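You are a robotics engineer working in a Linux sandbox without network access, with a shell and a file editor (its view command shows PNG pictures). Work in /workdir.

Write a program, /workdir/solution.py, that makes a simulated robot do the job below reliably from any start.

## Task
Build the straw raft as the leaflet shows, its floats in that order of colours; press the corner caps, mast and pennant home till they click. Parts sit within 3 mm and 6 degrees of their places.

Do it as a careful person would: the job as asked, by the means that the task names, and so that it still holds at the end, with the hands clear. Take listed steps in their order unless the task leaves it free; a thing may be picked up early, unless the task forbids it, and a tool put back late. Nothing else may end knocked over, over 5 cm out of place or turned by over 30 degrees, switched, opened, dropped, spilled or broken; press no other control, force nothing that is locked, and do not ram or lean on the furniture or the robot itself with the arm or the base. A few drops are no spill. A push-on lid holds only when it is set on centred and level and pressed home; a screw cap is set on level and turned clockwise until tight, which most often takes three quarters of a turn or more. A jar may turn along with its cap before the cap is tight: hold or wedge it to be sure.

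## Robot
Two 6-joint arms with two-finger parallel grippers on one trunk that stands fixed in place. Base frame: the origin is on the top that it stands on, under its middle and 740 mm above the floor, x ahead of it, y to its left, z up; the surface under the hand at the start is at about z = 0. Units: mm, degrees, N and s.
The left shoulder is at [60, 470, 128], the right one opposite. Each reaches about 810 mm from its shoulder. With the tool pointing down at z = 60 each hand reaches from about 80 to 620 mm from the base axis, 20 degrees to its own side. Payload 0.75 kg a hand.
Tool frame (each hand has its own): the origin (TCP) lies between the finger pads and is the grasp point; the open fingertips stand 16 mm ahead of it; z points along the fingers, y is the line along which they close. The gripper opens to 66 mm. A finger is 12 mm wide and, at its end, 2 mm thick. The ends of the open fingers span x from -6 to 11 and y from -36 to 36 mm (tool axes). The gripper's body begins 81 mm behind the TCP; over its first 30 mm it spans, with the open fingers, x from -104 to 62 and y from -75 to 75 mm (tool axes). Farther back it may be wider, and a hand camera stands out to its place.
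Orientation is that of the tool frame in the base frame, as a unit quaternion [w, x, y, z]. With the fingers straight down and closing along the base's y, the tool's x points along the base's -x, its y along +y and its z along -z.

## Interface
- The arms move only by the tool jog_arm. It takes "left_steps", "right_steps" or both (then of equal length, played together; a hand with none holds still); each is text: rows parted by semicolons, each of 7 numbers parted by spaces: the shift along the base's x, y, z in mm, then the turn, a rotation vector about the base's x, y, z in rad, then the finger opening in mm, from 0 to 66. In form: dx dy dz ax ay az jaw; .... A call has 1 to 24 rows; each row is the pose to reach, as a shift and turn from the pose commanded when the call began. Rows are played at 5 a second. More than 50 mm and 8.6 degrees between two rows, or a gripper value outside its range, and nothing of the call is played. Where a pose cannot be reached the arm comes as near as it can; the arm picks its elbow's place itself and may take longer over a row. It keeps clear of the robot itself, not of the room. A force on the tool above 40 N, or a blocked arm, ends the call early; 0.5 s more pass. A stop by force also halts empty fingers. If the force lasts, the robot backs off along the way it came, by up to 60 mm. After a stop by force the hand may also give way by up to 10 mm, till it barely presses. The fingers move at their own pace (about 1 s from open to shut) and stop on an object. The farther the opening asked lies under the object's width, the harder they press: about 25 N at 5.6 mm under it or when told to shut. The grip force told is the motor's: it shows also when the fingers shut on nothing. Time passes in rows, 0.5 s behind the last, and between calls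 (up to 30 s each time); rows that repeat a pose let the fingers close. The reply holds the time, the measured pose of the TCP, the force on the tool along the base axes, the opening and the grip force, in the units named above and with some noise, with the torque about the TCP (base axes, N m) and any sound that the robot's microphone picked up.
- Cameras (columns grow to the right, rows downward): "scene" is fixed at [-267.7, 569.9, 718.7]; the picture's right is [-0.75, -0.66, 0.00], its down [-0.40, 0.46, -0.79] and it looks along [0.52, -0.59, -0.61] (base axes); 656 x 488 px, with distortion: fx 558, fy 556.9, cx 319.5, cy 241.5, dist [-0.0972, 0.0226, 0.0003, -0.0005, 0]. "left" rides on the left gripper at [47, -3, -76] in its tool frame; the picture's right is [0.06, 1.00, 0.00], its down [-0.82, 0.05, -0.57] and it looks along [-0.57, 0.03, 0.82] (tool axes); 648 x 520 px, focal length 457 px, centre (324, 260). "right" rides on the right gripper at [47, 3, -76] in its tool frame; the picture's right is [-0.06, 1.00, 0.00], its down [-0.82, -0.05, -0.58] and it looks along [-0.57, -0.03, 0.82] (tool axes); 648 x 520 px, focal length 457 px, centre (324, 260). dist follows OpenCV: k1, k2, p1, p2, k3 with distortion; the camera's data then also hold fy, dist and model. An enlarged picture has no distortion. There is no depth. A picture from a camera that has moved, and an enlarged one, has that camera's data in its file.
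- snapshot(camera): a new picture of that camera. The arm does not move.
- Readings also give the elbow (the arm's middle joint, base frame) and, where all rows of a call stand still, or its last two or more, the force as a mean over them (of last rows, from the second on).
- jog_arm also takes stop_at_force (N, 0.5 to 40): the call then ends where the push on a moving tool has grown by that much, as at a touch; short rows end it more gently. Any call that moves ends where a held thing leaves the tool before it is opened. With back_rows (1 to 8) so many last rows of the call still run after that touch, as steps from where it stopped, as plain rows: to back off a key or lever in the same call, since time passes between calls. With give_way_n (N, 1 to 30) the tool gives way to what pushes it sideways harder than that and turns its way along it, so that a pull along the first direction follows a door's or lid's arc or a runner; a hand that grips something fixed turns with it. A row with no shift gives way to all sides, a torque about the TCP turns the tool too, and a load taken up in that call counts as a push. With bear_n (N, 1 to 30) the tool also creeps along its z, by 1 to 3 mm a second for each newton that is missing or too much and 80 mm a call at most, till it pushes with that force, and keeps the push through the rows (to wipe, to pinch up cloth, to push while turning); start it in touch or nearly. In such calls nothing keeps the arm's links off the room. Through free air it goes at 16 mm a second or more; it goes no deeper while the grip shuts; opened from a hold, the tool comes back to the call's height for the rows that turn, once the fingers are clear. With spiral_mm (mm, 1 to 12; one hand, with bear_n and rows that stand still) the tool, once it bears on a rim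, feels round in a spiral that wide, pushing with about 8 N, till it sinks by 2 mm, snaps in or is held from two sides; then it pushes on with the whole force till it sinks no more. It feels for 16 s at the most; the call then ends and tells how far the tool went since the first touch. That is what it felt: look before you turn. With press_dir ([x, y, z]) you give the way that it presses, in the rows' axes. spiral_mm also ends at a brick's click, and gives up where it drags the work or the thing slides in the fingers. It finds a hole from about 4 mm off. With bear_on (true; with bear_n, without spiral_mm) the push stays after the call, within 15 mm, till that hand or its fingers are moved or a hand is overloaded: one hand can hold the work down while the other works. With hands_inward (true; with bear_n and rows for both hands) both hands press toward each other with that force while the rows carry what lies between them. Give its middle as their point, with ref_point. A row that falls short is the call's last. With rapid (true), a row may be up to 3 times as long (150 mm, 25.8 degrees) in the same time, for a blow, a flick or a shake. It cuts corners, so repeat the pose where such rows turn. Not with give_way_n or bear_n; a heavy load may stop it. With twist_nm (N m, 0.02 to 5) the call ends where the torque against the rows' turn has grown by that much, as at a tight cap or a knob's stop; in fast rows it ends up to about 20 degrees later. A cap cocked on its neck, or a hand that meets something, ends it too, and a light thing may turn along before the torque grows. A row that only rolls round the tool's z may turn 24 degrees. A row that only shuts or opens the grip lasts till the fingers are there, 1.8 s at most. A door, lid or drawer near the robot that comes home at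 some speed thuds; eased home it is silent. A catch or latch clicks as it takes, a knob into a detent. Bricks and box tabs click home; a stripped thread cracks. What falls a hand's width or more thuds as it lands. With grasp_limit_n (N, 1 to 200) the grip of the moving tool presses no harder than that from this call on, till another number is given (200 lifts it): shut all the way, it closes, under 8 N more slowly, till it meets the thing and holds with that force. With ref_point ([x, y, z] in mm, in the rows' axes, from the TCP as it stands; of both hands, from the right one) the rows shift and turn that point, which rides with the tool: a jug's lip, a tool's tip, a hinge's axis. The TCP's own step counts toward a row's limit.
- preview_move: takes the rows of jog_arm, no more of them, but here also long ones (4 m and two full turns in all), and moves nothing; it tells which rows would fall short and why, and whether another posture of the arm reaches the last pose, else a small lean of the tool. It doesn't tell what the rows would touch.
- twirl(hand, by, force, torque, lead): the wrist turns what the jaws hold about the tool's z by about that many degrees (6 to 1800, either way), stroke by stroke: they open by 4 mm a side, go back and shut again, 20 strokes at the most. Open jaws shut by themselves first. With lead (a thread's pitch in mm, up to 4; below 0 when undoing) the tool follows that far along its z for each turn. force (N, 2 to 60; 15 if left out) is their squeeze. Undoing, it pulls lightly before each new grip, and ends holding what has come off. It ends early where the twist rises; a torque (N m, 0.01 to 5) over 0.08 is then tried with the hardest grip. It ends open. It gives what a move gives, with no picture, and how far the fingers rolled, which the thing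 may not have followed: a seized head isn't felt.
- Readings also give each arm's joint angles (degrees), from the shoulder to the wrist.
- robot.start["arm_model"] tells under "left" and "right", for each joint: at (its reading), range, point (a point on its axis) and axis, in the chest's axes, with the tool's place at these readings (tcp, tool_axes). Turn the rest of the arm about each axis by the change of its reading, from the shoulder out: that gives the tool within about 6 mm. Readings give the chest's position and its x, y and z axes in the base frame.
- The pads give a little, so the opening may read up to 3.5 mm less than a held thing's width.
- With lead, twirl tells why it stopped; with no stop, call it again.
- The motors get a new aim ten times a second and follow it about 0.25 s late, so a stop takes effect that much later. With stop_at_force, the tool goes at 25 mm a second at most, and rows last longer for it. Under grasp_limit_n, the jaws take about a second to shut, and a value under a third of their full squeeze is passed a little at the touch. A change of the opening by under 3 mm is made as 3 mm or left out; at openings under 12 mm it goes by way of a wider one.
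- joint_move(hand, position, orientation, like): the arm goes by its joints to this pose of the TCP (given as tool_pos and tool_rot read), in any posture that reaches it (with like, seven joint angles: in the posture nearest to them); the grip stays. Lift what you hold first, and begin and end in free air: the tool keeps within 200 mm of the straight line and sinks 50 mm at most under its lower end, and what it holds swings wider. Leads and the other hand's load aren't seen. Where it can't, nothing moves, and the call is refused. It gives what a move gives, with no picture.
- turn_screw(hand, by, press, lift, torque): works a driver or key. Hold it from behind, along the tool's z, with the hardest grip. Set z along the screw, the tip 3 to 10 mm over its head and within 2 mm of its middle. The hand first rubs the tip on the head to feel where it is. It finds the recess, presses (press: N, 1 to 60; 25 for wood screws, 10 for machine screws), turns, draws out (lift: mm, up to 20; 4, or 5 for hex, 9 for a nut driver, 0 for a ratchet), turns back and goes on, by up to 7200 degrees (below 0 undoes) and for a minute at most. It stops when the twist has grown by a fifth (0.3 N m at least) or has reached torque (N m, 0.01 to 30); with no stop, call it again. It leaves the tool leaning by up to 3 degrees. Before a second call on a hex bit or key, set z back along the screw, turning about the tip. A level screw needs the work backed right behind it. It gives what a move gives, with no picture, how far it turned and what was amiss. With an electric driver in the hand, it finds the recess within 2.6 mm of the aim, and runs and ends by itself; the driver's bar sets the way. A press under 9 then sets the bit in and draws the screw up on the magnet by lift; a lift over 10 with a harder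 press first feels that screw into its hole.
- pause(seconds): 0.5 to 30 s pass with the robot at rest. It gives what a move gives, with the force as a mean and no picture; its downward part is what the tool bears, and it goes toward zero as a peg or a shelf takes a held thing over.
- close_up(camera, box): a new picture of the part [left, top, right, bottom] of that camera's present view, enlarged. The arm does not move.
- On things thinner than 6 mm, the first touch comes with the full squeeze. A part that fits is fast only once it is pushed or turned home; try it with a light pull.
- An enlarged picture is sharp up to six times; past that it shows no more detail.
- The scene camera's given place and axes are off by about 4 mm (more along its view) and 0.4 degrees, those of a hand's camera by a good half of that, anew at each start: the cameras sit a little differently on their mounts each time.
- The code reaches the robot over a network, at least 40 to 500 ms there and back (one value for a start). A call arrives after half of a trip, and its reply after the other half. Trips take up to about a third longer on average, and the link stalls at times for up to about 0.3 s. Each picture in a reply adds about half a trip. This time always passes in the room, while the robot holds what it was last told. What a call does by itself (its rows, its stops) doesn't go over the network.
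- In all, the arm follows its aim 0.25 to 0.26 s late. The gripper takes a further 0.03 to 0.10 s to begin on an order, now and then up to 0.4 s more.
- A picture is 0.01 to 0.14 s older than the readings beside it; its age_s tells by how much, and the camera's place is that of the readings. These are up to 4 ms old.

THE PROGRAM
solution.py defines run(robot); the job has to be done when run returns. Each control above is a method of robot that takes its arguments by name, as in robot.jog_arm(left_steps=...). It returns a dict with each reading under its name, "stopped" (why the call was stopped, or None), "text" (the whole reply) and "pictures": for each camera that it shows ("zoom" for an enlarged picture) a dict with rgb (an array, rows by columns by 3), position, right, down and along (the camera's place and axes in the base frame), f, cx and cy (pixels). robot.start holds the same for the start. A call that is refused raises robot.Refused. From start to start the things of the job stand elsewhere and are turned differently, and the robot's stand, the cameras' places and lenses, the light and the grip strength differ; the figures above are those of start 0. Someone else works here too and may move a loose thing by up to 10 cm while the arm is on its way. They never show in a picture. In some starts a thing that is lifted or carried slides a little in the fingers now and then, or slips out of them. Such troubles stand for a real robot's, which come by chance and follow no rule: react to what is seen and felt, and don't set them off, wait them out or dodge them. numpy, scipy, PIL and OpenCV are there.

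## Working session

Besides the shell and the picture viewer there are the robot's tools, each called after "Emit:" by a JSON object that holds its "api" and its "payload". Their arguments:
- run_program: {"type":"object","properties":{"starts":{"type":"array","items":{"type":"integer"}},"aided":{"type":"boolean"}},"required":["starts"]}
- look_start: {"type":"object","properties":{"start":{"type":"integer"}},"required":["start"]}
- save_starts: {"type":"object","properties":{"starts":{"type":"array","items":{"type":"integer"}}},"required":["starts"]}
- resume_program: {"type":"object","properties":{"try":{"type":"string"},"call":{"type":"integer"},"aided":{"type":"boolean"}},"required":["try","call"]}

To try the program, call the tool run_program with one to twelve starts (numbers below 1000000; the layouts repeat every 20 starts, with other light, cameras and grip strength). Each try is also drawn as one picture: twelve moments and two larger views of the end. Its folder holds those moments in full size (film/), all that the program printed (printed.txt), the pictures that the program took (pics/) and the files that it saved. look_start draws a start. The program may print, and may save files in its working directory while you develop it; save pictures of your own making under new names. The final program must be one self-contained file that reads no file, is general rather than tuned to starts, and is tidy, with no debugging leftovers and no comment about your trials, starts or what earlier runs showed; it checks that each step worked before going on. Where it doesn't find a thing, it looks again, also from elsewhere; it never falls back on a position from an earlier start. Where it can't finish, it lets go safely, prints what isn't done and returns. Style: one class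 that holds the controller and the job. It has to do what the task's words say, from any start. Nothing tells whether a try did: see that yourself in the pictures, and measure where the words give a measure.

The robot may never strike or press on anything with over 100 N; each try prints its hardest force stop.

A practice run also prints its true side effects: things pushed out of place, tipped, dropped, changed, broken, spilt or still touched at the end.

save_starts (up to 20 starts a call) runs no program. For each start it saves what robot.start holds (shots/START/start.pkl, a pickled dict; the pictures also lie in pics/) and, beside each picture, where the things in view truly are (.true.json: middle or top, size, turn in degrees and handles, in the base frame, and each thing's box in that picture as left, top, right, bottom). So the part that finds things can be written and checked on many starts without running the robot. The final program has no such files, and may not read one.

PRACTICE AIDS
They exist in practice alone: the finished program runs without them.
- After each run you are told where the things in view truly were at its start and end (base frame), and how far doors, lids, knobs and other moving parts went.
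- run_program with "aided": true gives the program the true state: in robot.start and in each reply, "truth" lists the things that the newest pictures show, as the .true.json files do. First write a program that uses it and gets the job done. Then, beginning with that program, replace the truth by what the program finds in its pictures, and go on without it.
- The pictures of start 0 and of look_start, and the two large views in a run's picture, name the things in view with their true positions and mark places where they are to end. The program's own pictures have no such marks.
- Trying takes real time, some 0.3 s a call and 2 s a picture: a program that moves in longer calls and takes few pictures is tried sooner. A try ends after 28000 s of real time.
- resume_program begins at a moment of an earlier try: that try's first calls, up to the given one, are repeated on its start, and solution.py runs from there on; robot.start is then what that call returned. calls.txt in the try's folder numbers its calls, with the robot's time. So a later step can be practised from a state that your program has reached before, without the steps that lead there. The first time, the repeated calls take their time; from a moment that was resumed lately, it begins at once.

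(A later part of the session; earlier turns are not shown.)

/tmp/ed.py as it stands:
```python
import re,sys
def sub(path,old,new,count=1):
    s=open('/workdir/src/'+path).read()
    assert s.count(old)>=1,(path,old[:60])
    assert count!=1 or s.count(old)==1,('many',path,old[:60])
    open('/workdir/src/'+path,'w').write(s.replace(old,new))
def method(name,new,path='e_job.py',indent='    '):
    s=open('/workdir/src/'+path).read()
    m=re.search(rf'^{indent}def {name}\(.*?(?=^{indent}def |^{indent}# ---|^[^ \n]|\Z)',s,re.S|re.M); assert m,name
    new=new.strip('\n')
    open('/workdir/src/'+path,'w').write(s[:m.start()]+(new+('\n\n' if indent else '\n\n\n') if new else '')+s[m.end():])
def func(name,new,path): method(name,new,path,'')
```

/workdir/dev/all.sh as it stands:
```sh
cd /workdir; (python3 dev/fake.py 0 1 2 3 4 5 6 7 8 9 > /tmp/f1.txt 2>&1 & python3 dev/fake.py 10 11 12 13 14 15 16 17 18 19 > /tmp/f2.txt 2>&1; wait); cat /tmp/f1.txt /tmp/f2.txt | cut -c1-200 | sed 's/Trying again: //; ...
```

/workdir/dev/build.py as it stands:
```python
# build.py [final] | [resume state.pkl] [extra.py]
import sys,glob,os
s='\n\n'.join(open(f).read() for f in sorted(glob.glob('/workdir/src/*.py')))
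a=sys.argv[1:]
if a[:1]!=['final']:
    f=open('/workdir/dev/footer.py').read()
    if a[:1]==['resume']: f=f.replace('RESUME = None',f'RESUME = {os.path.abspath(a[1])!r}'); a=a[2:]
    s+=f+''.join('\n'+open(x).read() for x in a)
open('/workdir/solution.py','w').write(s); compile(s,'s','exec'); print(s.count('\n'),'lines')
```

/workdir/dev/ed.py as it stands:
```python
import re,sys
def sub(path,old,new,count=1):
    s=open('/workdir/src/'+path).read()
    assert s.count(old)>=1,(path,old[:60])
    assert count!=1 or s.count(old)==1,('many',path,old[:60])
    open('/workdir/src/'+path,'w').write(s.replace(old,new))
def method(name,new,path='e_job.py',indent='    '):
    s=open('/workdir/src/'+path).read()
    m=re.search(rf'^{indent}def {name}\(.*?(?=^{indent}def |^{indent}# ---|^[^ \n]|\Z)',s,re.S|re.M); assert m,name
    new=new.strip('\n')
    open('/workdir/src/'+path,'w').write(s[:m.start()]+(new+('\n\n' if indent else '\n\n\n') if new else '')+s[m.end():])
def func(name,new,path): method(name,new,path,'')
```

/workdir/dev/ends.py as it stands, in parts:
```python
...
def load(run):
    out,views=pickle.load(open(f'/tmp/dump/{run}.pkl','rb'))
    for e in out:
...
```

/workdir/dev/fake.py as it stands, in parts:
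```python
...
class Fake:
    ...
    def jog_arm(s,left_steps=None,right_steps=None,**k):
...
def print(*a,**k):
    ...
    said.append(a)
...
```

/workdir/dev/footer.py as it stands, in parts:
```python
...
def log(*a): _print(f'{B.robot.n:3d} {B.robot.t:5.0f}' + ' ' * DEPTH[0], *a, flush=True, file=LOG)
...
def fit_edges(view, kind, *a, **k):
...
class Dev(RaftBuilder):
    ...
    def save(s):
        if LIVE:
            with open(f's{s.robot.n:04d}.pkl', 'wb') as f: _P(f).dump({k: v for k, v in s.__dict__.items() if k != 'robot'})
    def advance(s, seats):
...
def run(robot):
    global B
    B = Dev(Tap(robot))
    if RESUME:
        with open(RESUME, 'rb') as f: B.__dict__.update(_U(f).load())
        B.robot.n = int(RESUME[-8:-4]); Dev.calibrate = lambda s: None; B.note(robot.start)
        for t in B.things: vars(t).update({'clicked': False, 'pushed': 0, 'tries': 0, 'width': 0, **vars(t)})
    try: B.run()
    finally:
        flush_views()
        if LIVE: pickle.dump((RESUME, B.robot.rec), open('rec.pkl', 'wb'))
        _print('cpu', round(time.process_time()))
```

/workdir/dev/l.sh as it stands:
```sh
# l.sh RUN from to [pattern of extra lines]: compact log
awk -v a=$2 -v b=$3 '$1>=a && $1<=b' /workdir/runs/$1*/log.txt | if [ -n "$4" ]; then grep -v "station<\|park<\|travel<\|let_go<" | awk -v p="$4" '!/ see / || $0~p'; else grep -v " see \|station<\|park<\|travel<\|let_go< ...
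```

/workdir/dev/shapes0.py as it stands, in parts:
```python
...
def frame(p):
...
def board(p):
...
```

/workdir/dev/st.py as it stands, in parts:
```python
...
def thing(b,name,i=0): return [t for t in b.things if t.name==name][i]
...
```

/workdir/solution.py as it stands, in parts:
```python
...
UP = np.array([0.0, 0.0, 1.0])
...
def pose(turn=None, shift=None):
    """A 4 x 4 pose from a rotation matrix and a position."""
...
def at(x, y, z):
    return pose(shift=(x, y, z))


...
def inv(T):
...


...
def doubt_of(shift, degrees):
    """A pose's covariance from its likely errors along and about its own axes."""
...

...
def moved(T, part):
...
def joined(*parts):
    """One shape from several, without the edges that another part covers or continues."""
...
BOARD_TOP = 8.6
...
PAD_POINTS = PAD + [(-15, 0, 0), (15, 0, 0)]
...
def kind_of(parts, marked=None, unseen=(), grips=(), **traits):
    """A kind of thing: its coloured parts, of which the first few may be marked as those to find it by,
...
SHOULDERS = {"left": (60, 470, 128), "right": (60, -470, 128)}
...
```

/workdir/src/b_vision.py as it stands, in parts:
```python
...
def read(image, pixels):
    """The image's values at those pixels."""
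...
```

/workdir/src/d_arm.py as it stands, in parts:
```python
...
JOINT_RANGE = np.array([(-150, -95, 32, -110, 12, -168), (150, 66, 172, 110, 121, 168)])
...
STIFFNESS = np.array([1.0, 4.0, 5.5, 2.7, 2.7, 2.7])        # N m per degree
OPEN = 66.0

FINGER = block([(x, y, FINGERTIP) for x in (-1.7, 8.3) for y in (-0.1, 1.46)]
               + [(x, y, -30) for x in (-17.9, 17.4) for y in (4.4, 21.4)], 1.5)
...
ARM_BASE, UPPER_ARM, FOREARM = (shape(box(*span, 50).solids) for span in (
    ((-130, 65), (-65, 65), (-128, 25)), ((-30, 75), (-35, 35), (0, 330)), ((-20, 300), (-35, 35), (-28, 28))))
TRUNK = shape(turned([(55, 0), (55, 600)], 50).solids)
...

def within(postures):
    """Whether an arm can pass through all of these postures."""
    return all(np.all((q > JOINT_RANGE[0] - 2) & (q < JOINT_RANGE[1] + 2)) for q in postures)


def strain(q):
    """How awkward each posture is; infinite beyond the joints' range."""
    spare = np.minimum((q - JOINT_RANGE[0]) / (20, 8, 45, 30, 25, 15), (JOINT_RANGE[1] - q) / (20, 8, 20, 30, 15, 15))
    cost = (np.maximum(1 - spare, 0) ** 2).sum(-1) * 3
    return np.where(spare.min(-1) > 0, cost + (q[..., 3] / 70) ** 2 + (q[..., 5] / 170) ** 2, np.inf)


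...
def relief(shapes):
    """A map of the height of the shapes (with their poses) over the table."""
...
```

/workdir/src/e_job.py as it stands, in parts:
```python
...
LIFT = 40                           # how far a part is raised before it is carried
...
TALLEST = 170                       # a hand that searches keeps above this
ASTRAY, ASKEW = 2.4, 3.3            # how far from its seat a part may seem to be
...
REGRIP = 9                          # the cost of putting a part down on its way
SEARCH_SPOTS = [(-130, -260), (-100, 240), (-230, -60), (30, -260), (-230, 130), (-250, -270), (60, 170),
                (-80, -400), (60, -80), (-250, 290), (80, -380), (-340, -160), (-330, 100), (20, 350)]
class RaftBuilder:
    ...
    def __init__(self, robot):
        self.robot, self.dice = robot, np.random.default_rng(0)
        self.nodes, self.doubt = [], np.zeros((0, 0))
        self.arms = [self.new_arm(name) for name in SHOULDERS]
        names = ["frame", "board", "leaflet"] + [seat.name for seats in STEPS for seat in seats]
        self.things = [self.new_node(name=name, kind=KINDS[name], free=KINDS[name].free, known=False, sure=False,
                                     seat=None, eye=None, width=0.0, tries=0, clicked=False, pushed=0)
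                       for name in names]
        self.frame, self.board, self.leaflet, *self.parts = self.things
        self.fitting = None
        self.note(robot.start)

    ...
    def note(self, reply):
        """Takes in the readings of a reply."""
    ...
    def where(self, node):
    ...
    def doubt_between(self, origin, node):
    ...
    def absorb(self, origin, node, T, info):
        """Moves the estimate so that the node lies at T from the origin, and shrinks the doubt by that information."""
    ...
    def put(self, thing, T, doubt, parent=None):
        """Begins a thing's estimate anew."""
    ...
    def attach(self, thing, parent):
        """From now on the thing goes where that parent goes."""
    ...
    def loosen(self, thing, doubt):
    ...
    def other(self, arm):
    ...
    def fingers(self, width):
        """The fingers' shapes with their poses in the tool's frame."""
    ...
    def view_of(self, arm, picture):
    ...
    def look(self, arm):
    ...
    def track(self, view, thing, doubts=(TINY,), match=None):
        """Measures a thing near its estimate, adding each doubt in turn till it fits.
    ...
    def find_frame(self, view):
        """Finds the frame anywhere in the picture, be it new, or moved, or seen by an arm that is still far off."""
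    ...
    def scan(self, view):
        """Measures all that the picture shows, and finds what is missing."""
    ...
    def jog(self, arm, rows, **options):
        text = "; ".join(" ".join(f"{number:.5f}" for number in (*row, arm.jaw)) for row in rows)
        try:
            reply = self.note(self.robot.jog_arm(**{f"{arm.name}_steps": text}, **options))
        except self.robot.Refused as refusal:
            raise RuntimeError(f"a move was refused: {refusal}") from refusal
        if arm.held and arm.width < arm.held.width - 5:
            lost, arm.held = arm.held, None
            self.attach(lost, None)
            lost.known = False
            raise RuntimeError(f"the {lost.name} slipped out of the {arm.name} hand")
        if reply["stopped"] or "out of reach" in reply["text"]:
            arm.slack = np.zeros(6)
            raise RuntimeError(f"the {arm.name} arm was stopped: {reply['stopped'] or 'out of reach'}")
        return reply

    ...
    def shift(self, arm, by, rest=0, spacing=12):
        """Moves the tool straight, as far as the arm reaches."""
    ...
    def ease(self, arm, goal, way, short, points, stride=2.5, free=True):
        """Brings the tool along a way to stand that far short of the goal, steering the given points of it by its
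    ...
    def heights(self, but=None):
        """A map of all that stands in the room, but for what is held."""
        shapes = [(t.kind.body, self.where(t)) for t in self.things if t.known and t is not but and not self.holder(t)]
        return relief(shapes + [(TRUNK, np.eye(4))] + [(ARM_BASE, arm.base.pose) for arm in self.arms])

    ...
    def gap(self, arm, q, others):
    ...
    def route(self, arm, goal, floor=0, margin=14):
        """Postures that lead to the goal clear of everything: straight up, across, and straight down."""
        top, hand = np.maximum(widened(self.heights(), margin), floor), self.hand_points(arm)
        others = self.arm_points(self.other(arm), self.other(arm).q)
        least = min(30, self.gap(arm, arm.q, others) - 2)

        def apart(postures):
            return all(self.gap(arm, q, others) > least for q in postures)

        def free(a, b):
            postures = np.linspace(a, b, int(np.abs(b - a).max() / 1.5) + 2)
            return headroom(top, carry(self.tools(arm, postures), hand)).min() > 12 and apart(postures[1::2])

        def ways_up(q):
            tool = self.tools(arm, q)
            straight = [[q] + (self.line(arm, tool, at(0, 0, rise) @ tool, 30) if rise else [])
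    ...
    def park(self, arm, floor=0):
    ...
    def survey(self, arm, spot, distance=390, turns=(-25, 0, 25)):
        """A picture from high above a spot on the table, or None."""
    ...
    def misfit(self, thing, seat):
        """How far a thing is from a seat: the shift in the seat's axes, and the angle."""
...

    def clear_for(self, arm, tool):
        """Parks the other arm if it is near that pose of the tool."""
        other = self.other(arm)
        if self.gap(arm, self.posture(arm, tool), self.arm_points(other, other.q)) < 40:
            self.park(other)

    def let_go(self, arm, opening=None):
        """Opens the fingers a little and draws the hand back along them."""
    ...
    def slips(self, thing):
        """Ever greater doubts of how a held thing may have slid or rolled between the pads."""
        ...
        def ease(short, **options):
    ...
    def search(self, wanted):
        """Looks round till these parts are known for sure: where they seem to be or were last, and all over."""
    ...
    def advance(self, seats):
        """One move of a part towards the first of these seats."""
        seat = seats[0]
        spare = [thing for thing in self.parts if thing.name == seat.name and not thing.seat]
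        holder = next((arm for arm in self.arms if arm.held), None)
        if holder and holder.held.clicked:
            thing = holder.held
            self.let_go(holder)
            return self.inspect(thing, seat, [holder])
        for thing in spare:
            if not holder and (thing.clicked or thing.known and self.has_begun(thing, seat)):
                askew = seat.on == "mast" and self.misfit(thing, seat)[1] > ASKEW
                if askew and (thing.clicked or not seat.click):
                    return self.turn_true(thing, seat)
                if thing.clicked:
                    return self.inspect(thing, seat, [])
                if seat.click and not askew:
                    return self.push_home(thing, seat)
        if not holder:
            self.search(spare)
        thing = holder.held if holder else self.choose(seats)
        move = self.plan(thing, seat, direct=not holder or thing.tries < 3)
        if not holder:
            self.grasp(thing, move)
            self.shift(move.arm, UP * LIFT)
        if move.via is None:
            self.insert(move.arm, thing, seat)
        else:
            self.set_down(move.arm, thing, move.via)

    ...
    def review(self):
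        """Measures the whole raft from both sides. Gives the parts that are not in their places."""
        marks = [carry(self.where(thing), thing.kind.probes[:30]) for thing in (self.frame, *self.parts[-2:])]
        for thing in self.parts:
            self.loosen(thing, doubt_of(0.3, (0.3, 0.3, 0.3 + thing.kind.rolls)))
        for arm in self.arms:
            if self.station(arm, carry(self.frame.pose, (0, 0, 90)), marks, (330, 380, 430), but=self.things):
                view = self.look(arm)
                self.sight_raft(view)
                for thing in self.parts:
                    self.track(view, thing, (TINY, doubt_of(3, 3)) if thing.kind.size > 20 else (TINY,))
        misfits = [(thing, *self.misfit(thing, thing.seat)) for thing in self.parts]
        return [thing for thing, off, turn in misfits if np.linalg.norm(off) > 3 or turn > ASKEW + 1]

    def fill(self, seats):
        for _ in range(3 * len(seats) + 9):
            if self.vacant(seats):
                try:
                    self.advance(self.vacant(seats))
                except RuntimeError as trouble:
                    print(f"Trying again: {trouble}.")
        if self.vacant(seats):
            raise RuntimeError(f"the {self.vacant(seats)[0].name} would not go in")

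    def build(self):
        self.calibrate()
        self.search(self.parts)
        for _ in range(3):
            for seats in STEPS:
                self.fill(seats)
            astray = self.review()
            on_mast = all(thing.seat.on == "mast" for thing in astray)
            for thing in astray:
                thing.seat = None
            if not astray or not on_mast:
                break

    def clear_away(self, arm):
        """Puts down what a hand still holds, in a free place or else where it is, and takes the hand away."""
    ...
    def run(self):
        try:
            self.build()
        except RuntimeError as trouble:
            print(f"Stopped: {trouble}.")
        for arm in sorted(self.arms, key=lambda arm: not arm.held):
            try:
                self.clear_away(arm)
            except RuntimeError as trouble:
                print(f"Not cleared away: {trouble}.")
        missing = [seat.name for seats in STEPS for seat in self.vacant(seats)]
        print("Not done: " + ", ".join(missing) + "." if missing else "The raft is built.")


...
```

```bash
cd /workdir && python3 - <<'E'
import cv2,numpy as np,glob
a=[cv2.imread(f'runs/027_start207/v0{n}.jpg') for n in (821,822)]
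f=sorted(glob.glob('runs/027_start218/film/*'))[-1]; b=cv2.imread(f); print(b.shape)
s=cv2.imread('shots/18/pics/000_scene.png')
ims=[cv2.resize(i,(560,440)) for i in a+[b,s]]
cv2.imwrite('dev/o.png',np.vstack([np.hstack(ims[:2]),np.hstack(ims[2:])]))
E
cat > dev/t31.py <<'E'
import pickle,glob,numpy as np
# how far the elbows have gone outward and backward in all tries so far, and where an arm was blocked
for d in sorted(glob.glob('/workdir/runs/02[67]*')):
    rec=pickle.load(open(d+'/rec.pkl','rb'))[1]
    L=np.array([r['left_elbow'] for _,_,r in rec if r and 'left_elbow' in r]); R=np.array([r['right_elbow'] for _,_,r in rec if r and 'right_elbow' in r])
    print(d[-8:],'L',L[L[:,1].argmax()],L[L[:,0].argmin()],'R',R[R[:,1].argmin()],R[R[:,0].argmin()])
E
python3 dev/t31.py
```

```text
(400, 640, 3)
_start44 L [ 29.  575.  414.1] [-122.1  464.1  373.9] R [  12.9 -586.   406.9] [-115.1 -446.   378. ]
_start69 L [ -0.9 569.  411.1] [-123.2  446.2  372.3] R [ -33.9 -583.   396.2] [-112.9 -440.1  379. ]
_start80 L [ 78.2 649.1 375.1] [-127.1  449.   369. ] R [-100.8 -566.   370.2] [-112.9 -444.   379. ]
_start81 L [  6.  633.  380.9] [-117.1  446.   376.2] R [ 102.1 -640.   379. ] [-133.2 -467.1  365.1]
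_start82 L [ -2.1 619.9 387.1] [-113.   447.9  378.9] R [  29.  -528.2  427. ] [-118.  -435.1  374. ]
_start83 L [-31.1 558.9 405.9] [-113.   443.9  379.1] R [ -54.  -583.1  388.9] [-132.  -439.1  363.8]
_start86 L [ 33.  563.1 418. ] [-123.9  442.9  371. ] R [  49.8 -661.9  365.9] [-114.1 -440.1  378. ]
_start88 L [158.1 620.  375.9] [-119.1  443.1  375. ] R [ -15.8 -600.9  393.9] [-112.1 -441.2  378.9]
_start90 L [ 21.9 554.1 419.9] [-127.   458.1  370.1] R [ 113.9 -650.1  369. ] [-119.9 -442.   374.1]
_start91 L [-17. 577. 404.] [-112.9  452.   380. ] R [ -23.2 -593.9  394.9] [-128.1 -425.1  364.9]
start207 L [ 25.  568.  416.1] [-122.2  430.2  370.9] R [  59.9 -656.   371.1] [-114.8 -447.8  378.1]
start212 L [153.1 663.  347.1] [-127.1  420.9  365. ] R [  95.9 -670.2  357. ] [-115.9 -440.   376.9]
start214 L [ -8.9 641.  371.9] [-118.9  438.9  374.1] R [  94.  -650.   373.1] [-116.9 -454.   377. ]
start215 L [ -2.  634.9 378. ] [-114.1  451.8  379.2] R [  20.  -643.9  376.2] [-121.9 -443.   371.9]
start217 L [ 65.9 633.2 387.1] [-153.1  384.1  329.9] R [  84.2 -654.9  371.1] [-114.  -442.   378.1]
start218 L [-106.1  530.9  378.1] [-116.9  451.9  377.2] R [  50.9 -605.   401.8] [-136.  -449.   362.1]
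```

View /workdir/dev/o.png

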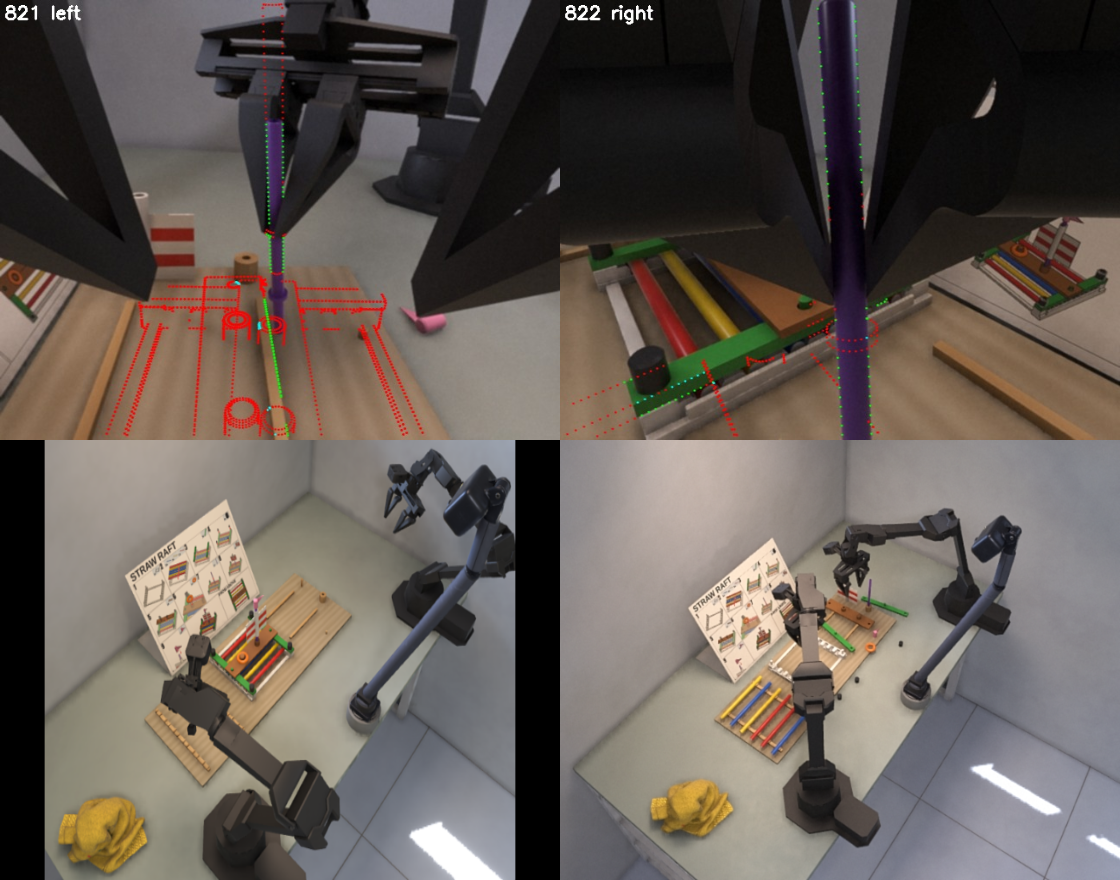

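```bash
cd /workdir && cat > dev/t32.py <<'E'
import glob,re,collections
miss=collections.Counter(); tot=collections.Counter(); big=[]
for f in sorted(glob.glob('/workdir/runs/02[3-6]*/log.txt')):
    held=None
    for l in open(f):
        m=re.search(r'grasp<\d+ (\w+) (.+?) k\d+  ',l)
        if m and 'ERR' not in l: held=(m[1][0],m[2]); first=True; continue
        if 'let_go<' in l: held=None
        if held:
            m=re.search(r'(see|MISS) ([lr])\d+ '+held[1]+r' n(\d+) m([\d.]+)( d\[(.*?)\])?',l)
            if m and m[1]=='see' and first:
                first=False; d=max(abs(float(x)) for x in m[6].split())
                if d>3.5: big.append((f[14:26],held[1],d))
            if m and m[2]==held[0]:
                tot[held[1].split()[-1]]+=1; miss[held[1].split()[-1]]+=m[1]=='MISS'
print({k:(miss[k],tot[k]) for k in tot}); print(big)
E
python3 dev/t32.py; W=210 bash dev/l.sh 027_start218 500 720 | grep "grasp<\|insert<\|ease 3\|ease 14\|FOUND\|set_down\|SAID" | head -34
```

```text
{'float': (0, 192), 'bar': (0, 67), 'cap': (0, 131), 'deck': (0, 37), 'ring': (0, 29), 'mast': (0, 30), 'sail': (0, 68), 'pennant': (0, 58)}
[]
511 grasp<497 left cap k0 tcp[205 61 21] lean0 w15.0 f[ 0 -2 7]
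533 ease 14: 25/0.8 23/0.9 21/0.3 17/0.1 15/0.7 15/1.1F10 16/3.5F14 13/2.9F13
539 ease 14: 21/3.8s0.9 18/1.5 18/0.4 16/0.3 15/0.6 13/0.3
544 ease 3: 13/0.3 13/0.6F9 13/1.8F10 13/4.9F11 13/6.3s1.3F11 13/6.1s1.5F14
545 insert<512 left cap -> ERR the cap caught 13 mm above its seat tcp[466 198 85] lean0 w15.0 f[ 0 -1 -6]
545 SAID Trying again: the cap caught 13 mm above its seat.
561 ease 14: 28/0.4 24/0.3 22/0.5 19/0.1 17/0.7 16/0.4 12/0.2
565 ease 3: 12/0.2 10/0.0 9/0.9 5/0.8 2/0.6
574 insert<545 left cap tcp[467 200 114] lean6 w66.0 f[ 2 -1 -5]
578 FOUND sail [ 447.9 -220.9 53.4] x[ 1. 0. -0.] z[ 0. -0. 1.]
594 grasp<580 left cap k0 tcp[456 196 60] lean11 w14.8 f[-1 0 3]
613 ease 14: 27/0.5 27/0.9 25/0.7 24/1.0 20/1.0 18/0.9 16/0.3 13/0.2
618 ease 3: 13/0.2 13/1.1 13/2.1F7 13/3.0s0.7F11 13/3.8s1.2F10 13/4.3s1.4F12
619 insert<595 left cap -> ERR the cap caught 13 mm above its seat tcp[469 25 93] lean37 w14.8 f[ 2 -2 -7]
619 SAID Trying again: the cap caught 13 mm above its seat.
636 ease 14: 26/1.4 24/0.4 22/0.4 21/2.0 21/3.2 19/1.9 13/1.2
642 ease 3: 13/1.2 12/1.1 13/0.7F9 13/1.2F9 13/1.9F11 13/2.2F13 13/2.8F12
643 insert<619 left cap -> ERR the cap caught 13 mm above its seat tcp[470 25 95] lean36 w14.8 f[ 2 -2 -7]
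643 SAID Trying again: the cap caught 13 mm above its seat.
665 ease 14: 26/2.6 21/2.7 18/2.6 17/0.7 17/0.3 15/1.1 14/2.3
676 ease 14: 36/4.7 32/4.1 30/4.2 25/3.1 24/2.4 23/1.6 20/0.2 19/0.9 15/0.2 15/0.2 13/0.2
681 ease 3: 13/0.2 13/0.4F7 13/1.8F8 13/2.8s0.7F11 13/3.6s1.1F12 13/4.3s1.4F12
682 insert<643 left cap -> ERR the cap caught 13 mm above its seat tcp[472 23 92] lean35 w14.8 f[ 1 -1 -7]
682 SAID Trying again: the cap caught 13 mm above its seat.
702 set_down<682 left cap tcp[171 -71 59] lean35 w66.0 f[ 2 -7 -6]
703 SAID Trying again: the right arm was stopped: out of reach.
707 FOUND cap [ 144.8 -114.8 8.1] x[ 0. 0. -1.] z[0.4 0.9 0. ]
```

```bash
cd /workdir && python3 - <<'E'
exec(open('dev/ed.py').read())
sub('d_arm.py','OPEN = 66.0\n','OPEN = 66.0\nELBOW_ROOM = 185                                            # how far an elbow may stand out beside its shoulder\n')
func('within','''
def within(postures):
    """Whether an arm can pass through all of these postures."""
    return all(np.all((q > JOINT_RANGE[0] - 2) & (q < JOINT_RANGE[1] + 2)) for q in postures)


def elbow_out(q):
    """How far the back of the elbow stands out to the side of the shoulder, where a wall may be."""
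    waist, back = np.radians(q[..., 0]), np.radians(-q[..., 1])
    return np.abs(np.sin(waist)) * (330 * np.sin(back) + 30 * np.cos(back)) + 35 * np.abs(np.cos(waist))
''','d_arm.py')
sub('d_arm.py','''    """How awkward each posture is; infinite beyond the joints' range."""''','''    """How awkward each posture is; infinite beyond the joints' range or the elbow's room."""''')
sub('d_arm.py','''    return np.where(spare.min(-1) > 0, cost''','''    possible = (spare.min(-1) > 0) & (elbow_out(q) < ELBOW_ROOM - 10)
    return np.where(possible, cost''')
sub('e_job.py','''        least = min(30, self.gap(arm, arm.q, others) - 2)

        def apart(postures):
            return all(self.gap(arm, q, others) > least for q in postures)''','''        least, room = min(30, self.gap(arm, arm.q, others) - 2), max(ELBOW_ROOM, elbow_out(arm.q) + 1)

        def apart(postures):
            return all(elbow_out(q) < room and self.gap(arm, q, others) > least for q in postures)''')
sub('e_job.py','''        return relief(shapes + [(TRUNK, np.eye(4))] + [(ARM_BASE, arm.base.pose) for arm in self.arms])''',
'''        top = relief(shapes + [(TRUNK, np.eye(4))] + [(ARM_BASE, arm.base.pose) for arm in self.arms])
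        top[:, [0, -1]] = 900       # nothing is to pass the map's sides
        return top''')
E
cat dev/fake.py | head -50; time bash dev/all.sh
```

```text
# offline planner test: kinematic robot with friction, oracle vision.  usage: fake.py layout...
exec(open('/workdir/dev/lib.py').read())
V=int(os.environ.get('V',0))
class Fake:
    class Refused(Exception): pass
    def __init__(s,n):
        st=pickle.load(open(f'/workdir/shots/{n}/start.pkl','rb')); s.q={};s.cmd={};s.w={};s.t=0;s.calls=0;s.pics=0
        for h in SHOULDERS:
            w,*x=st[h+'_tool_rot']; s.cmd[h]=pose(Rotation.from_quat([*x,w]).as_matrix(),np.subtract(st[h+'_tool_pos'],SHOULDERS[h])); s.q[h]=joints_for(s.cmd[h]); s.w[h]=66.
        s.start=s.reply(); s.want=0
    def reply(s):
        r={'stopped':None,'text':''}
        for h in SHOULDERS:
            T=links(s.q[h])[-1]; x=Rotation.from_matrix(T[:3,:3]).as_quat()
            r.update({h+'_tool_pos':T[:3,3]+SHOULDERS[h],h+'_tool_rot':[x[3],*x[:3]],h+'_gripper_width':s.w[h],h+'_force':[0,0,0]})
        return r
    def jog_arm(s,left_steps=None,right_steps=None,**k):
        s.calls+=1; s.t+=.8
        for h,txt in(('left',left_steps),('right',right_steps)):
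            if not txt: continue
            rows=np.array([r.split() for r in txt.split(';')],float); T0=s.cmd[h]; assert len(rows)<=24
            for r in rows:
                T=pose(Rotation.from_rotvec(r[3:6]).as_matrix()@T0[:3,:3],T0[:3,3]+r[:3]); d=steps_between(np.array([s.cmd[h],T]))[0]
                assert np.linalg.norm(d[:3])<50 and np.degrees(np.linalg.norm(d[3:]))<8.6,d
                s.cmd[h]=T; c=joints_for(T); s.q[h]=np.clip(s.q[h],c-FRICTION,c+FRICTION); s.t+=.2
                s.w[h]=r[6] if r[6] else s.want
        return s.reply()
def truth(n):
    th={}
    for c in('scene','left','right'):
        for t in json.load(open(f'/workdir/shots/{n}/pics/000_{c}.true.json'))['things']: th[(t['name'],tuple(t['centre']))]=t
    return list(th.values())
class Test(RaftBuilder):
    def calibrate(s):
        th=truth(s.n); m=[t for t in th if 'mast' in t['name']][0]['centre']; F=at(m[0]+40,m[1]+335,BOARD_TOP)
        s.put(s.frame,F,doubt_of(.3,.1)); s.put(s.board,F,TINY); s.put(s.leaflet,F@at(150,0,-BOARD_TOP),TINY)
        for a in s.arms:
            s.doubt[a.base.slot,a.base.slot]=doubt_of(.5,.1); s.doubt[a.chain.slot,a.chain.slot]=np.eye(6)*.15**2; s.doubt[a.camera.slot,a.camera.slot]=doubt_of(.2,.1)
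        spare=[(x,y) for x in(100,140,190) for y in(-100,-20,100)]
        for p in s.parts:
            c=[t for t in th if t['name'].endswith(p.name)]; k=p.kind
            if c:
                t=c[0]; th.remove(t); R=about(2,t['yaw']); tilt=t['tilt']
                if p.name=='cap': R=R@(about(0,180) if tilt>150 else about(2,90)@LYING if tilt>60 else np.eye(4))
                if p.name=='bar': R=R@about(2,90)@about(0,tilt*(tilt>20))
                if p.name=='deck' and t['yaw']==0: R=about(2,180*(s.n%2))
                T=at(*t['centre'])@R@at(*-k.centre)
                if p.name=='pennant': T=F@at(-130,-240,0)@about(2,-90)
            elif p.name=='pennant': T=F@at(-130,-240,0)@about(2,-90)
            else:
== 0: cpu 16 robot 840 calls 664 pics 106 bar r lean 30 ODD w8 k0; cap l lean 30 ODD w16 k2; deck r lean 15 ODD w16.3 k0
== 1: cpu 16 robot 858 calls 669 pics 106 
== 2: cpu 22 robot 919 calls 710 pics 109 cap l lean 50 VIA [125. 218. 8.] z0; cap l lean 25 ODD w16 k3; deck r lean 30 ODD w16.3 k0
== 3: cpu 16 robot 825 calls 657 pics 106 bar r lean 30 ODD w8 k0; deck r lean 15 ODD w16.3 k0
== 4: cpu 15 robot 843 calls 674 pics 106 bar r lean 30 ODD w8 k0; deck r lean 15 ODD w16.3 k0
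== 5: cpu 18 robot 868 calls 697 pics 109 bar l lean 30 ODD w8 k0; cap r lean 50 VIA [ 172. -191. 17.] z0; deck r lean 0 ODD w16.3 k0
== 6: cpu 16 robot 828 calls 660 pics 106 cap l lean 50 ODD w16 k7; deck r lean 0 ODD w16.3 k0
== 7: cpu 15 robot 852 calls 678 pics 106 bar r lean 30 ODD w8 k0; deck r lean 15 ODD w16.3 k0
== 8: cpu 15 robot 867 calls 686 pics 106 bar r lean 30 ODD w8 k0
== 9: cpu 15 robot 875 calls 686 pics 106 bar r lean 30 ODD w8 k0; deck r lean 15 ODD w16.3 k0
== 10: cpu 16 robot 868 calls 682 pics 106 bar r lean 30 ODD w8 k0; cap l lean 20 ODD w16 k2
== 11: cpu 18 robot 874 calls 684 pics 106 deck r lean 30 ODD w16.3 k0
== 12: cpu 16 robot 859 calls 681 pics 106 bar r lean 30 ODD w8 k0; deck r lean 15 ODD w16.3 k0
== 13: cpu 18 robot 842 calls 666 pics 106 cap l lean 30 ODD w16 k7; deck r lean 30 ODD w16.3 k0
== 14: cpu 15 robot 810 calls 653 pics 106 bar l lean 30 ODD w8 k0
== 15: cpu 16 robot 851 calls 671 pics 106 bar r lean 30 ODD w8 k0; deck r lean 15 ODD w16.3 k0
== 16: cpu 15 robot 816 calls 659 pics 106 deck r lean 0 ODD w16.3 k0
== 17: cpu 15 robot 815 calls 657 pics 106 bar l lean 30 ODD w8 k0; deck r lean 15 ODD w16.3 k0
== 18: cpu 15 robot 865 calls 687 pics 106 deck r lean 30 ODD w16.3 k0
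== 19: cpu 15 robot 835 calls 657 pics 106 bar r lean 16 ODD w8 k0
real	2m52.630s
user	5m32.643s
sys	0m3.445s
```

```bash
cd /workdir && python3 - <<'E'
exec(open('dev/ed.py').read())
sub('e_job.py','''            self.shift(move.arm, UP * LIFT)
''','''            self.lift(move.arm, thing)
''')
sub('e_job.py','''    def clear_for(self, arm, tool):''','''    def lift(self, arm, thing):
        """Raises a gripped part, and sets it back if it has not come along as it was gripped."""
        start = self.where(arm.tool)
        self.shift(arm, UP * LIFT)
        if self.track(self.look(arm), thing, self.slips(thing)) is False:
            self.ease(arm, start, UP, 0, PAD_POINTS, free=False)
            self.let_go(arm)
            thing.known = False
            raise RuntimeError(f"the {thing.name} slid in the {arm.name} hand")

    def clear_for(self, arm, tool):''')
method('calibrate','''
    def align_camera(self, arm):
        """Measures how a hand's camera sits, by the fingers in its first picture."""
        view = self.view_of(arm, self.robot.start["pictures"][arm.name])
        kind = kind_of([(joined(*[moved(T, part) for part, T in self.fingers(arm.width)]), "black")])
        fit = fit_edges(view, kind, inv(arm.camera.pose), self.doubt_between(arm.camera, arm.tool), ())
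        if fit and fit.match > 0.5:
            self.absorb(arm.camera, arm.tool, fit.pose, fit.info * 0.3)

    def calibrate(self, arm):
        """Finds the frame with that arm, and measures the arm against it from several sides."""
        self.park(self.other(arm), TALLEST)
        side = np.sign(SHOULDERS[arm.name][1])
        for spot in FRAME_SPOTS:
            view = self.survey(arm, self.frame.pose[:2, 3] if self.frame.known else spot,
                               turns=(self.dice.uniform(10, 35) * side,))
            if view and self.find_frame(view):
                break
        else:
            raise RuntimeError("the frame was not found")
        self.loosen(arm.chain, np.eye(6) * 0.3 ** 2)
        if not self.board.known:
            self.put(self.board, np.eye(4), doubt_of((3, 3, 0.05), (0.02, 0.02, 1)), self.frame)
            self.put(self.leaflet, at(160, 0, -BOARD_TOP), doubt_of((12, 20, 1), (0.1, 1, 2.5)), self.frame)
            self.attach(self.board, None)
            self.attach(self.leaflet, None)
        self.scan(view)
        for turn, distance in ((-30, 330), (55, 300)):
            view = self.survey(arm, self.frame.pose[:2, 3], distance, (turn * side,))
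            if view:
                if not self.track(view, self.frame):
                    self.find_frame(view)
                self.scan(view)
''')
sub('e_job.py','''SEARCH_SPOTS = [(-130, -260), (-100, 240),''','''
# Where the cameras are aimed in a search: for the frame (in the base frame), and for parts (round the board's origin).
FRAME_SPOTS = [(330, 50), (250, -100), (250, 150), (400, -50), (400, 150)]
SEARCH_SPOTS = [(-130, -260), (-100, 240),''')
sub('e_job.py','''        misfits = [(thing, *self.misfit(thing, thing.seat)) for thing in self.parts]
        return [thing for thing, off, turn in misfits if np.linalg.norm(off) > 3 or turn > ASKEW + 1]''',
'''        offs, turns = zip(*(self.misfit(thing, thing.seat) for thing in self.parts))
        offs = np.linalg.norm(offs, axis=1)
        print(f"The parts measure up to {max(offs):.1f} mm and {max(turns):.1f} degrees from their places.")
        return [thing for thing, off, turn in zip(self.parts, offs, turns) if off > 3 or turn > ASKEW + 1]''')
sub('e_job.py','''    def fill(self, seats):
''','''    def retry(self, action, *arguments):
        """Does something, three times at the most, till it ends without trouble."""
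        for _ in range(2):
            try:
                return action(*arguments)
            except RuntimeError as trouble:
                print(f"Trying again: {trouble}.")
        return action(*arguments)

    def fill(self, seats):
        """Does one step of the leaflet."""
''')
sub('e_job.py','''        self.calibrate()
        self.search(self.parts)
''','''        """Goes through the leaflet's steps, and again for what has turned or slid on the mast since."""
        for arm in self.arms:
            self.align_camera(arm)
        for arm in self.arms:
            self.retry(self.calibrate, arm)
        self.retry(self.search, self.parts)
''')
sub('e_job.py','astray = self.review()','astray = self.retry(self.review)')
sub('e_job.py','                self.clear_away(arm)\n','                self.retry(self.clear_away, arm)\n')
s=open('dev/fake.py').read()
s=s.replace("    def calibrate(s):\n","    def align_camera(s,arm): pass\n    def calibrate(s,arm):\n        if s.frame.known: return\n"); open('dev/fake.py','w').write(s)
s=open('dev/footer.py').read()
s=s.replace("Dev.calibrate = lambda s: None","Dev.calibrate = Dev.align_camera = lambda s, a: None"); open('dev/footer.py','w').write(s)
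E
sed -n 50,80p dev/fake.py | cut -c1-200; awk 'length>120 {print FILENAME":"FNR}' src/*.py; python3 dev/fake.py 18 | cut -c1-200; python3 dev/build.py final; grep -n "open(\|pickle\|truth\|import" solution.py; tail -60 solution.py
```

```text
                if p.name=='pennant': T=F@at(-130,-240,0)@about(2,-90)
            elif p.name=='pennant': T=F@at(-130,-240,0)@about(2,-90)
            else:
                while True:
                    T=at(*spare.pop(),0)
                    if s.heights()[cells(carry(T,spokes(8)*25))].max()<1: break
            s.put(p,T,doubt_of(.6,.6)); p.sure=True; p.eye=np.zeros(3)
    def search(s,w):
        for t in w: t.known=True
    def look(s,arm):
        s.robot.pics+=1; return Record(arm=arm,zoom=1.,**vars(WIDE))
    def look_closely(s,wide,point,radius):
        s.robot.pics+=1; seen=carry(inv(s.where(wide.arm.camera)),point); half=wide.size*min(max(radius*wide.f/seen[2]/wide.size[1],.1),.5)
        mid=np.clip(project(wide,seen),half,wide.size-half); z=wide.size[0]/2/half[0]
        return Record(arm=wide.arm,zoom=z,f=wide.f*z,size=wide.size,centre=(wide.centre-mid+half)*z)
    def track(s,view,thing,doubts=(TINY,),match=None):
        cam=view.arm.camera; T=s.between(cam,thing)[0]; sam=edge_samples(view,thing.kind,T,s.hiders(s.where(cam),[thing]))
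        if V: print('   track',view.arm.name,thing.name,len(sam.place))
        if len(sam.place)<thing.kind.enough: return None
        r=edge_rates(view,sam,T)[1]; w,sw=edge_weights(view,sam,np.where(sam.inner,.25,.65))
        s.loosen(thing,doubts[0]); s.absorb(cam,thing,T,(r.T*w-np.outer(r.T@sw,sw))@r); return True
    def swap_ends(s,*a): return False
    def press(s,*a): s.fitting.clicked=True
    def grasp(s,thing,move):
        s.robot.want=move.width-1; T=s.where(thing)@move.grip; arm=move.arm
        s.log+=f"\n {thing.name[:9]:9s} {arm.name[0]} lean{angle(T[:3,2],-UP):3.0f}"; s.marks=(time.process_time(),s.robot.t)
        if move.knack is not KNACKS[0] or move.width!=thing.kind.widths[0]: s.log+=f" ODD w{move.width} k{[k is move.knack for k in KNACKS].index(True)}"
        return super().grasp(thing,move)
    def set_down(s,arm,thing,place):
        s.log+=f" VIA {place[:3,3].round()} z{place[2,2]:.0f}"; super().set_down(arm,thing,place)
    def watch(s,*a,**k):
The parts measure up to 0.4 mm and 1.7 degrees from their places.
== 18: cpu 15 robot 865 calls 687 pics 123 deck      r lean 30 ODD w16.3 k0
1936 lines
8:from itertools import product
9:from types import SimpleNamespace as Record
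11:import cv2
12:import numpy as np
13:from scipy.linalg import block_diag
14:from scipy.optimize import linear_sum_assignment
15:from scipy.spatial import ConvexHull
16:from scipy.spatial.distance import cdist
17:from scipy.spatial.transform import Rotation

    def fill(self, seats):
        """Does one step of the leaflet."""
        for _ in range(3 * len(seats) + 9):
            if self.vacant(seats):
                try:
                    self.advance(self.vacant(seats))
                except RuntimeError as trouble:
                    print(f"Trying again: {trouble}.")
        if self.vacant(seats):
            raise RuntimeError(f"the {self.vacant(seats)[0].name} would not go in")

    def build(self):
        """Goes through the leaflet's steps, and again for what has turned or slid on the mast since."""
        for arm in self.arms:
            self.align_camera(arm)
        for arm in self.arms:
            self.retry(self.calibrate, arm)
        self.retry(self.search, self.parts)
        for _ in range(3):
            for seats in STEPS:
                self.fill(seats)
            astray = self.retry(self.review)
            on_mast = all(thing.seat.on == "mast" for thing in astray)
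            for thing in astray:
                thing.seat = None
            if not astray or not on_mast:
                break

    def clear_away(self, arm):
        """Puts down what a hand still holds, in a free place or else where it is, and takes the hand away."""
        if arm.held and not arm.held.clicked:
            seat = next(seat for seats in STEPS for seat in seats if seat.name == arm.held.name)
            try:
                self.set_down(arm, arm.held, self.plan(arm.held, seat, direct=False).via)
            except RuntimeError as trouble:
                print(f"No free place: {trouble}.")
        if arm.held and not arm.held.clicked:
            drop = headroom(self.heights(), carry(self.where(arm.tool), self.hand_points(arm)))
            self.ease(arm, at(0, 0, -drop) @ self.where(arm.tool), UP, 0, PAD_POINTS)
        if arm.held:
            self.let_go(arm)
        self.park(arm)

    def run(self):
        try:
            self.build()
        except RuntimeError as trouble:
            print(f"Stopped: {trouble}.")
        for arm in sorted(self.arms, key=lambda arm: not arm.held):
            try:
                self.retry(self.clear_away, arm)
            except RuntimeError as trouble:
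                print(f"Not cleared away: {trouble}.")
        missing = [seat.name for seats in STEPS for seat in self.vacant(seats)]
        print("Not done: " + ", ".join(missing) + "." if missing else "The raft is built.")


def run(robot):
    RaftBuilder(robot).run()
```

```bash
cd /workdir && python3 - <<'E'
exec(open('dev/ed.py').read())
sub('e_job.py','except RuntimeError as trouble','except self.troubles as trouble',0)
sub('e_job.py','''        self.nodes, self.doubt = [], np.zeros((0, 0))
''','''        self.troubles = RuntimeError, robot.Refused, np.linalg.LinAlgError
        self.nodes, self.doubt = [], np.zeros((0, 0))
''')
sub('e_job.py','''        try:
            reply = self.note(self.robot.jog_arm(**{f"{arm.name}_steps": text}, **options))
        except self.robot.Refused as refusal:
            raise RuntimeError(f"a move was refused: {refusal}") from refusal
''','''        reply = self.note(self.robot.jog_arm(**{f"{arm.name}_steps": text}, **options))
''')
s=open('dev/footer.py').read()
s=s.replace("if k != 'robot'}","if k not in ('robot', 'troubles')}"); open('dev/footer.py','w').write(s)
E
python3 dev/fake.py 1 | cut -c1-200; python3 dev/build.py final; cp solution.py dev/final_a.py
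```

```text
The parts measure up to 0.7 mm and 0.7 degrees from their places.
== 1: cpu 16 robot 858 calls 668 pics 123 
1934 lines
```

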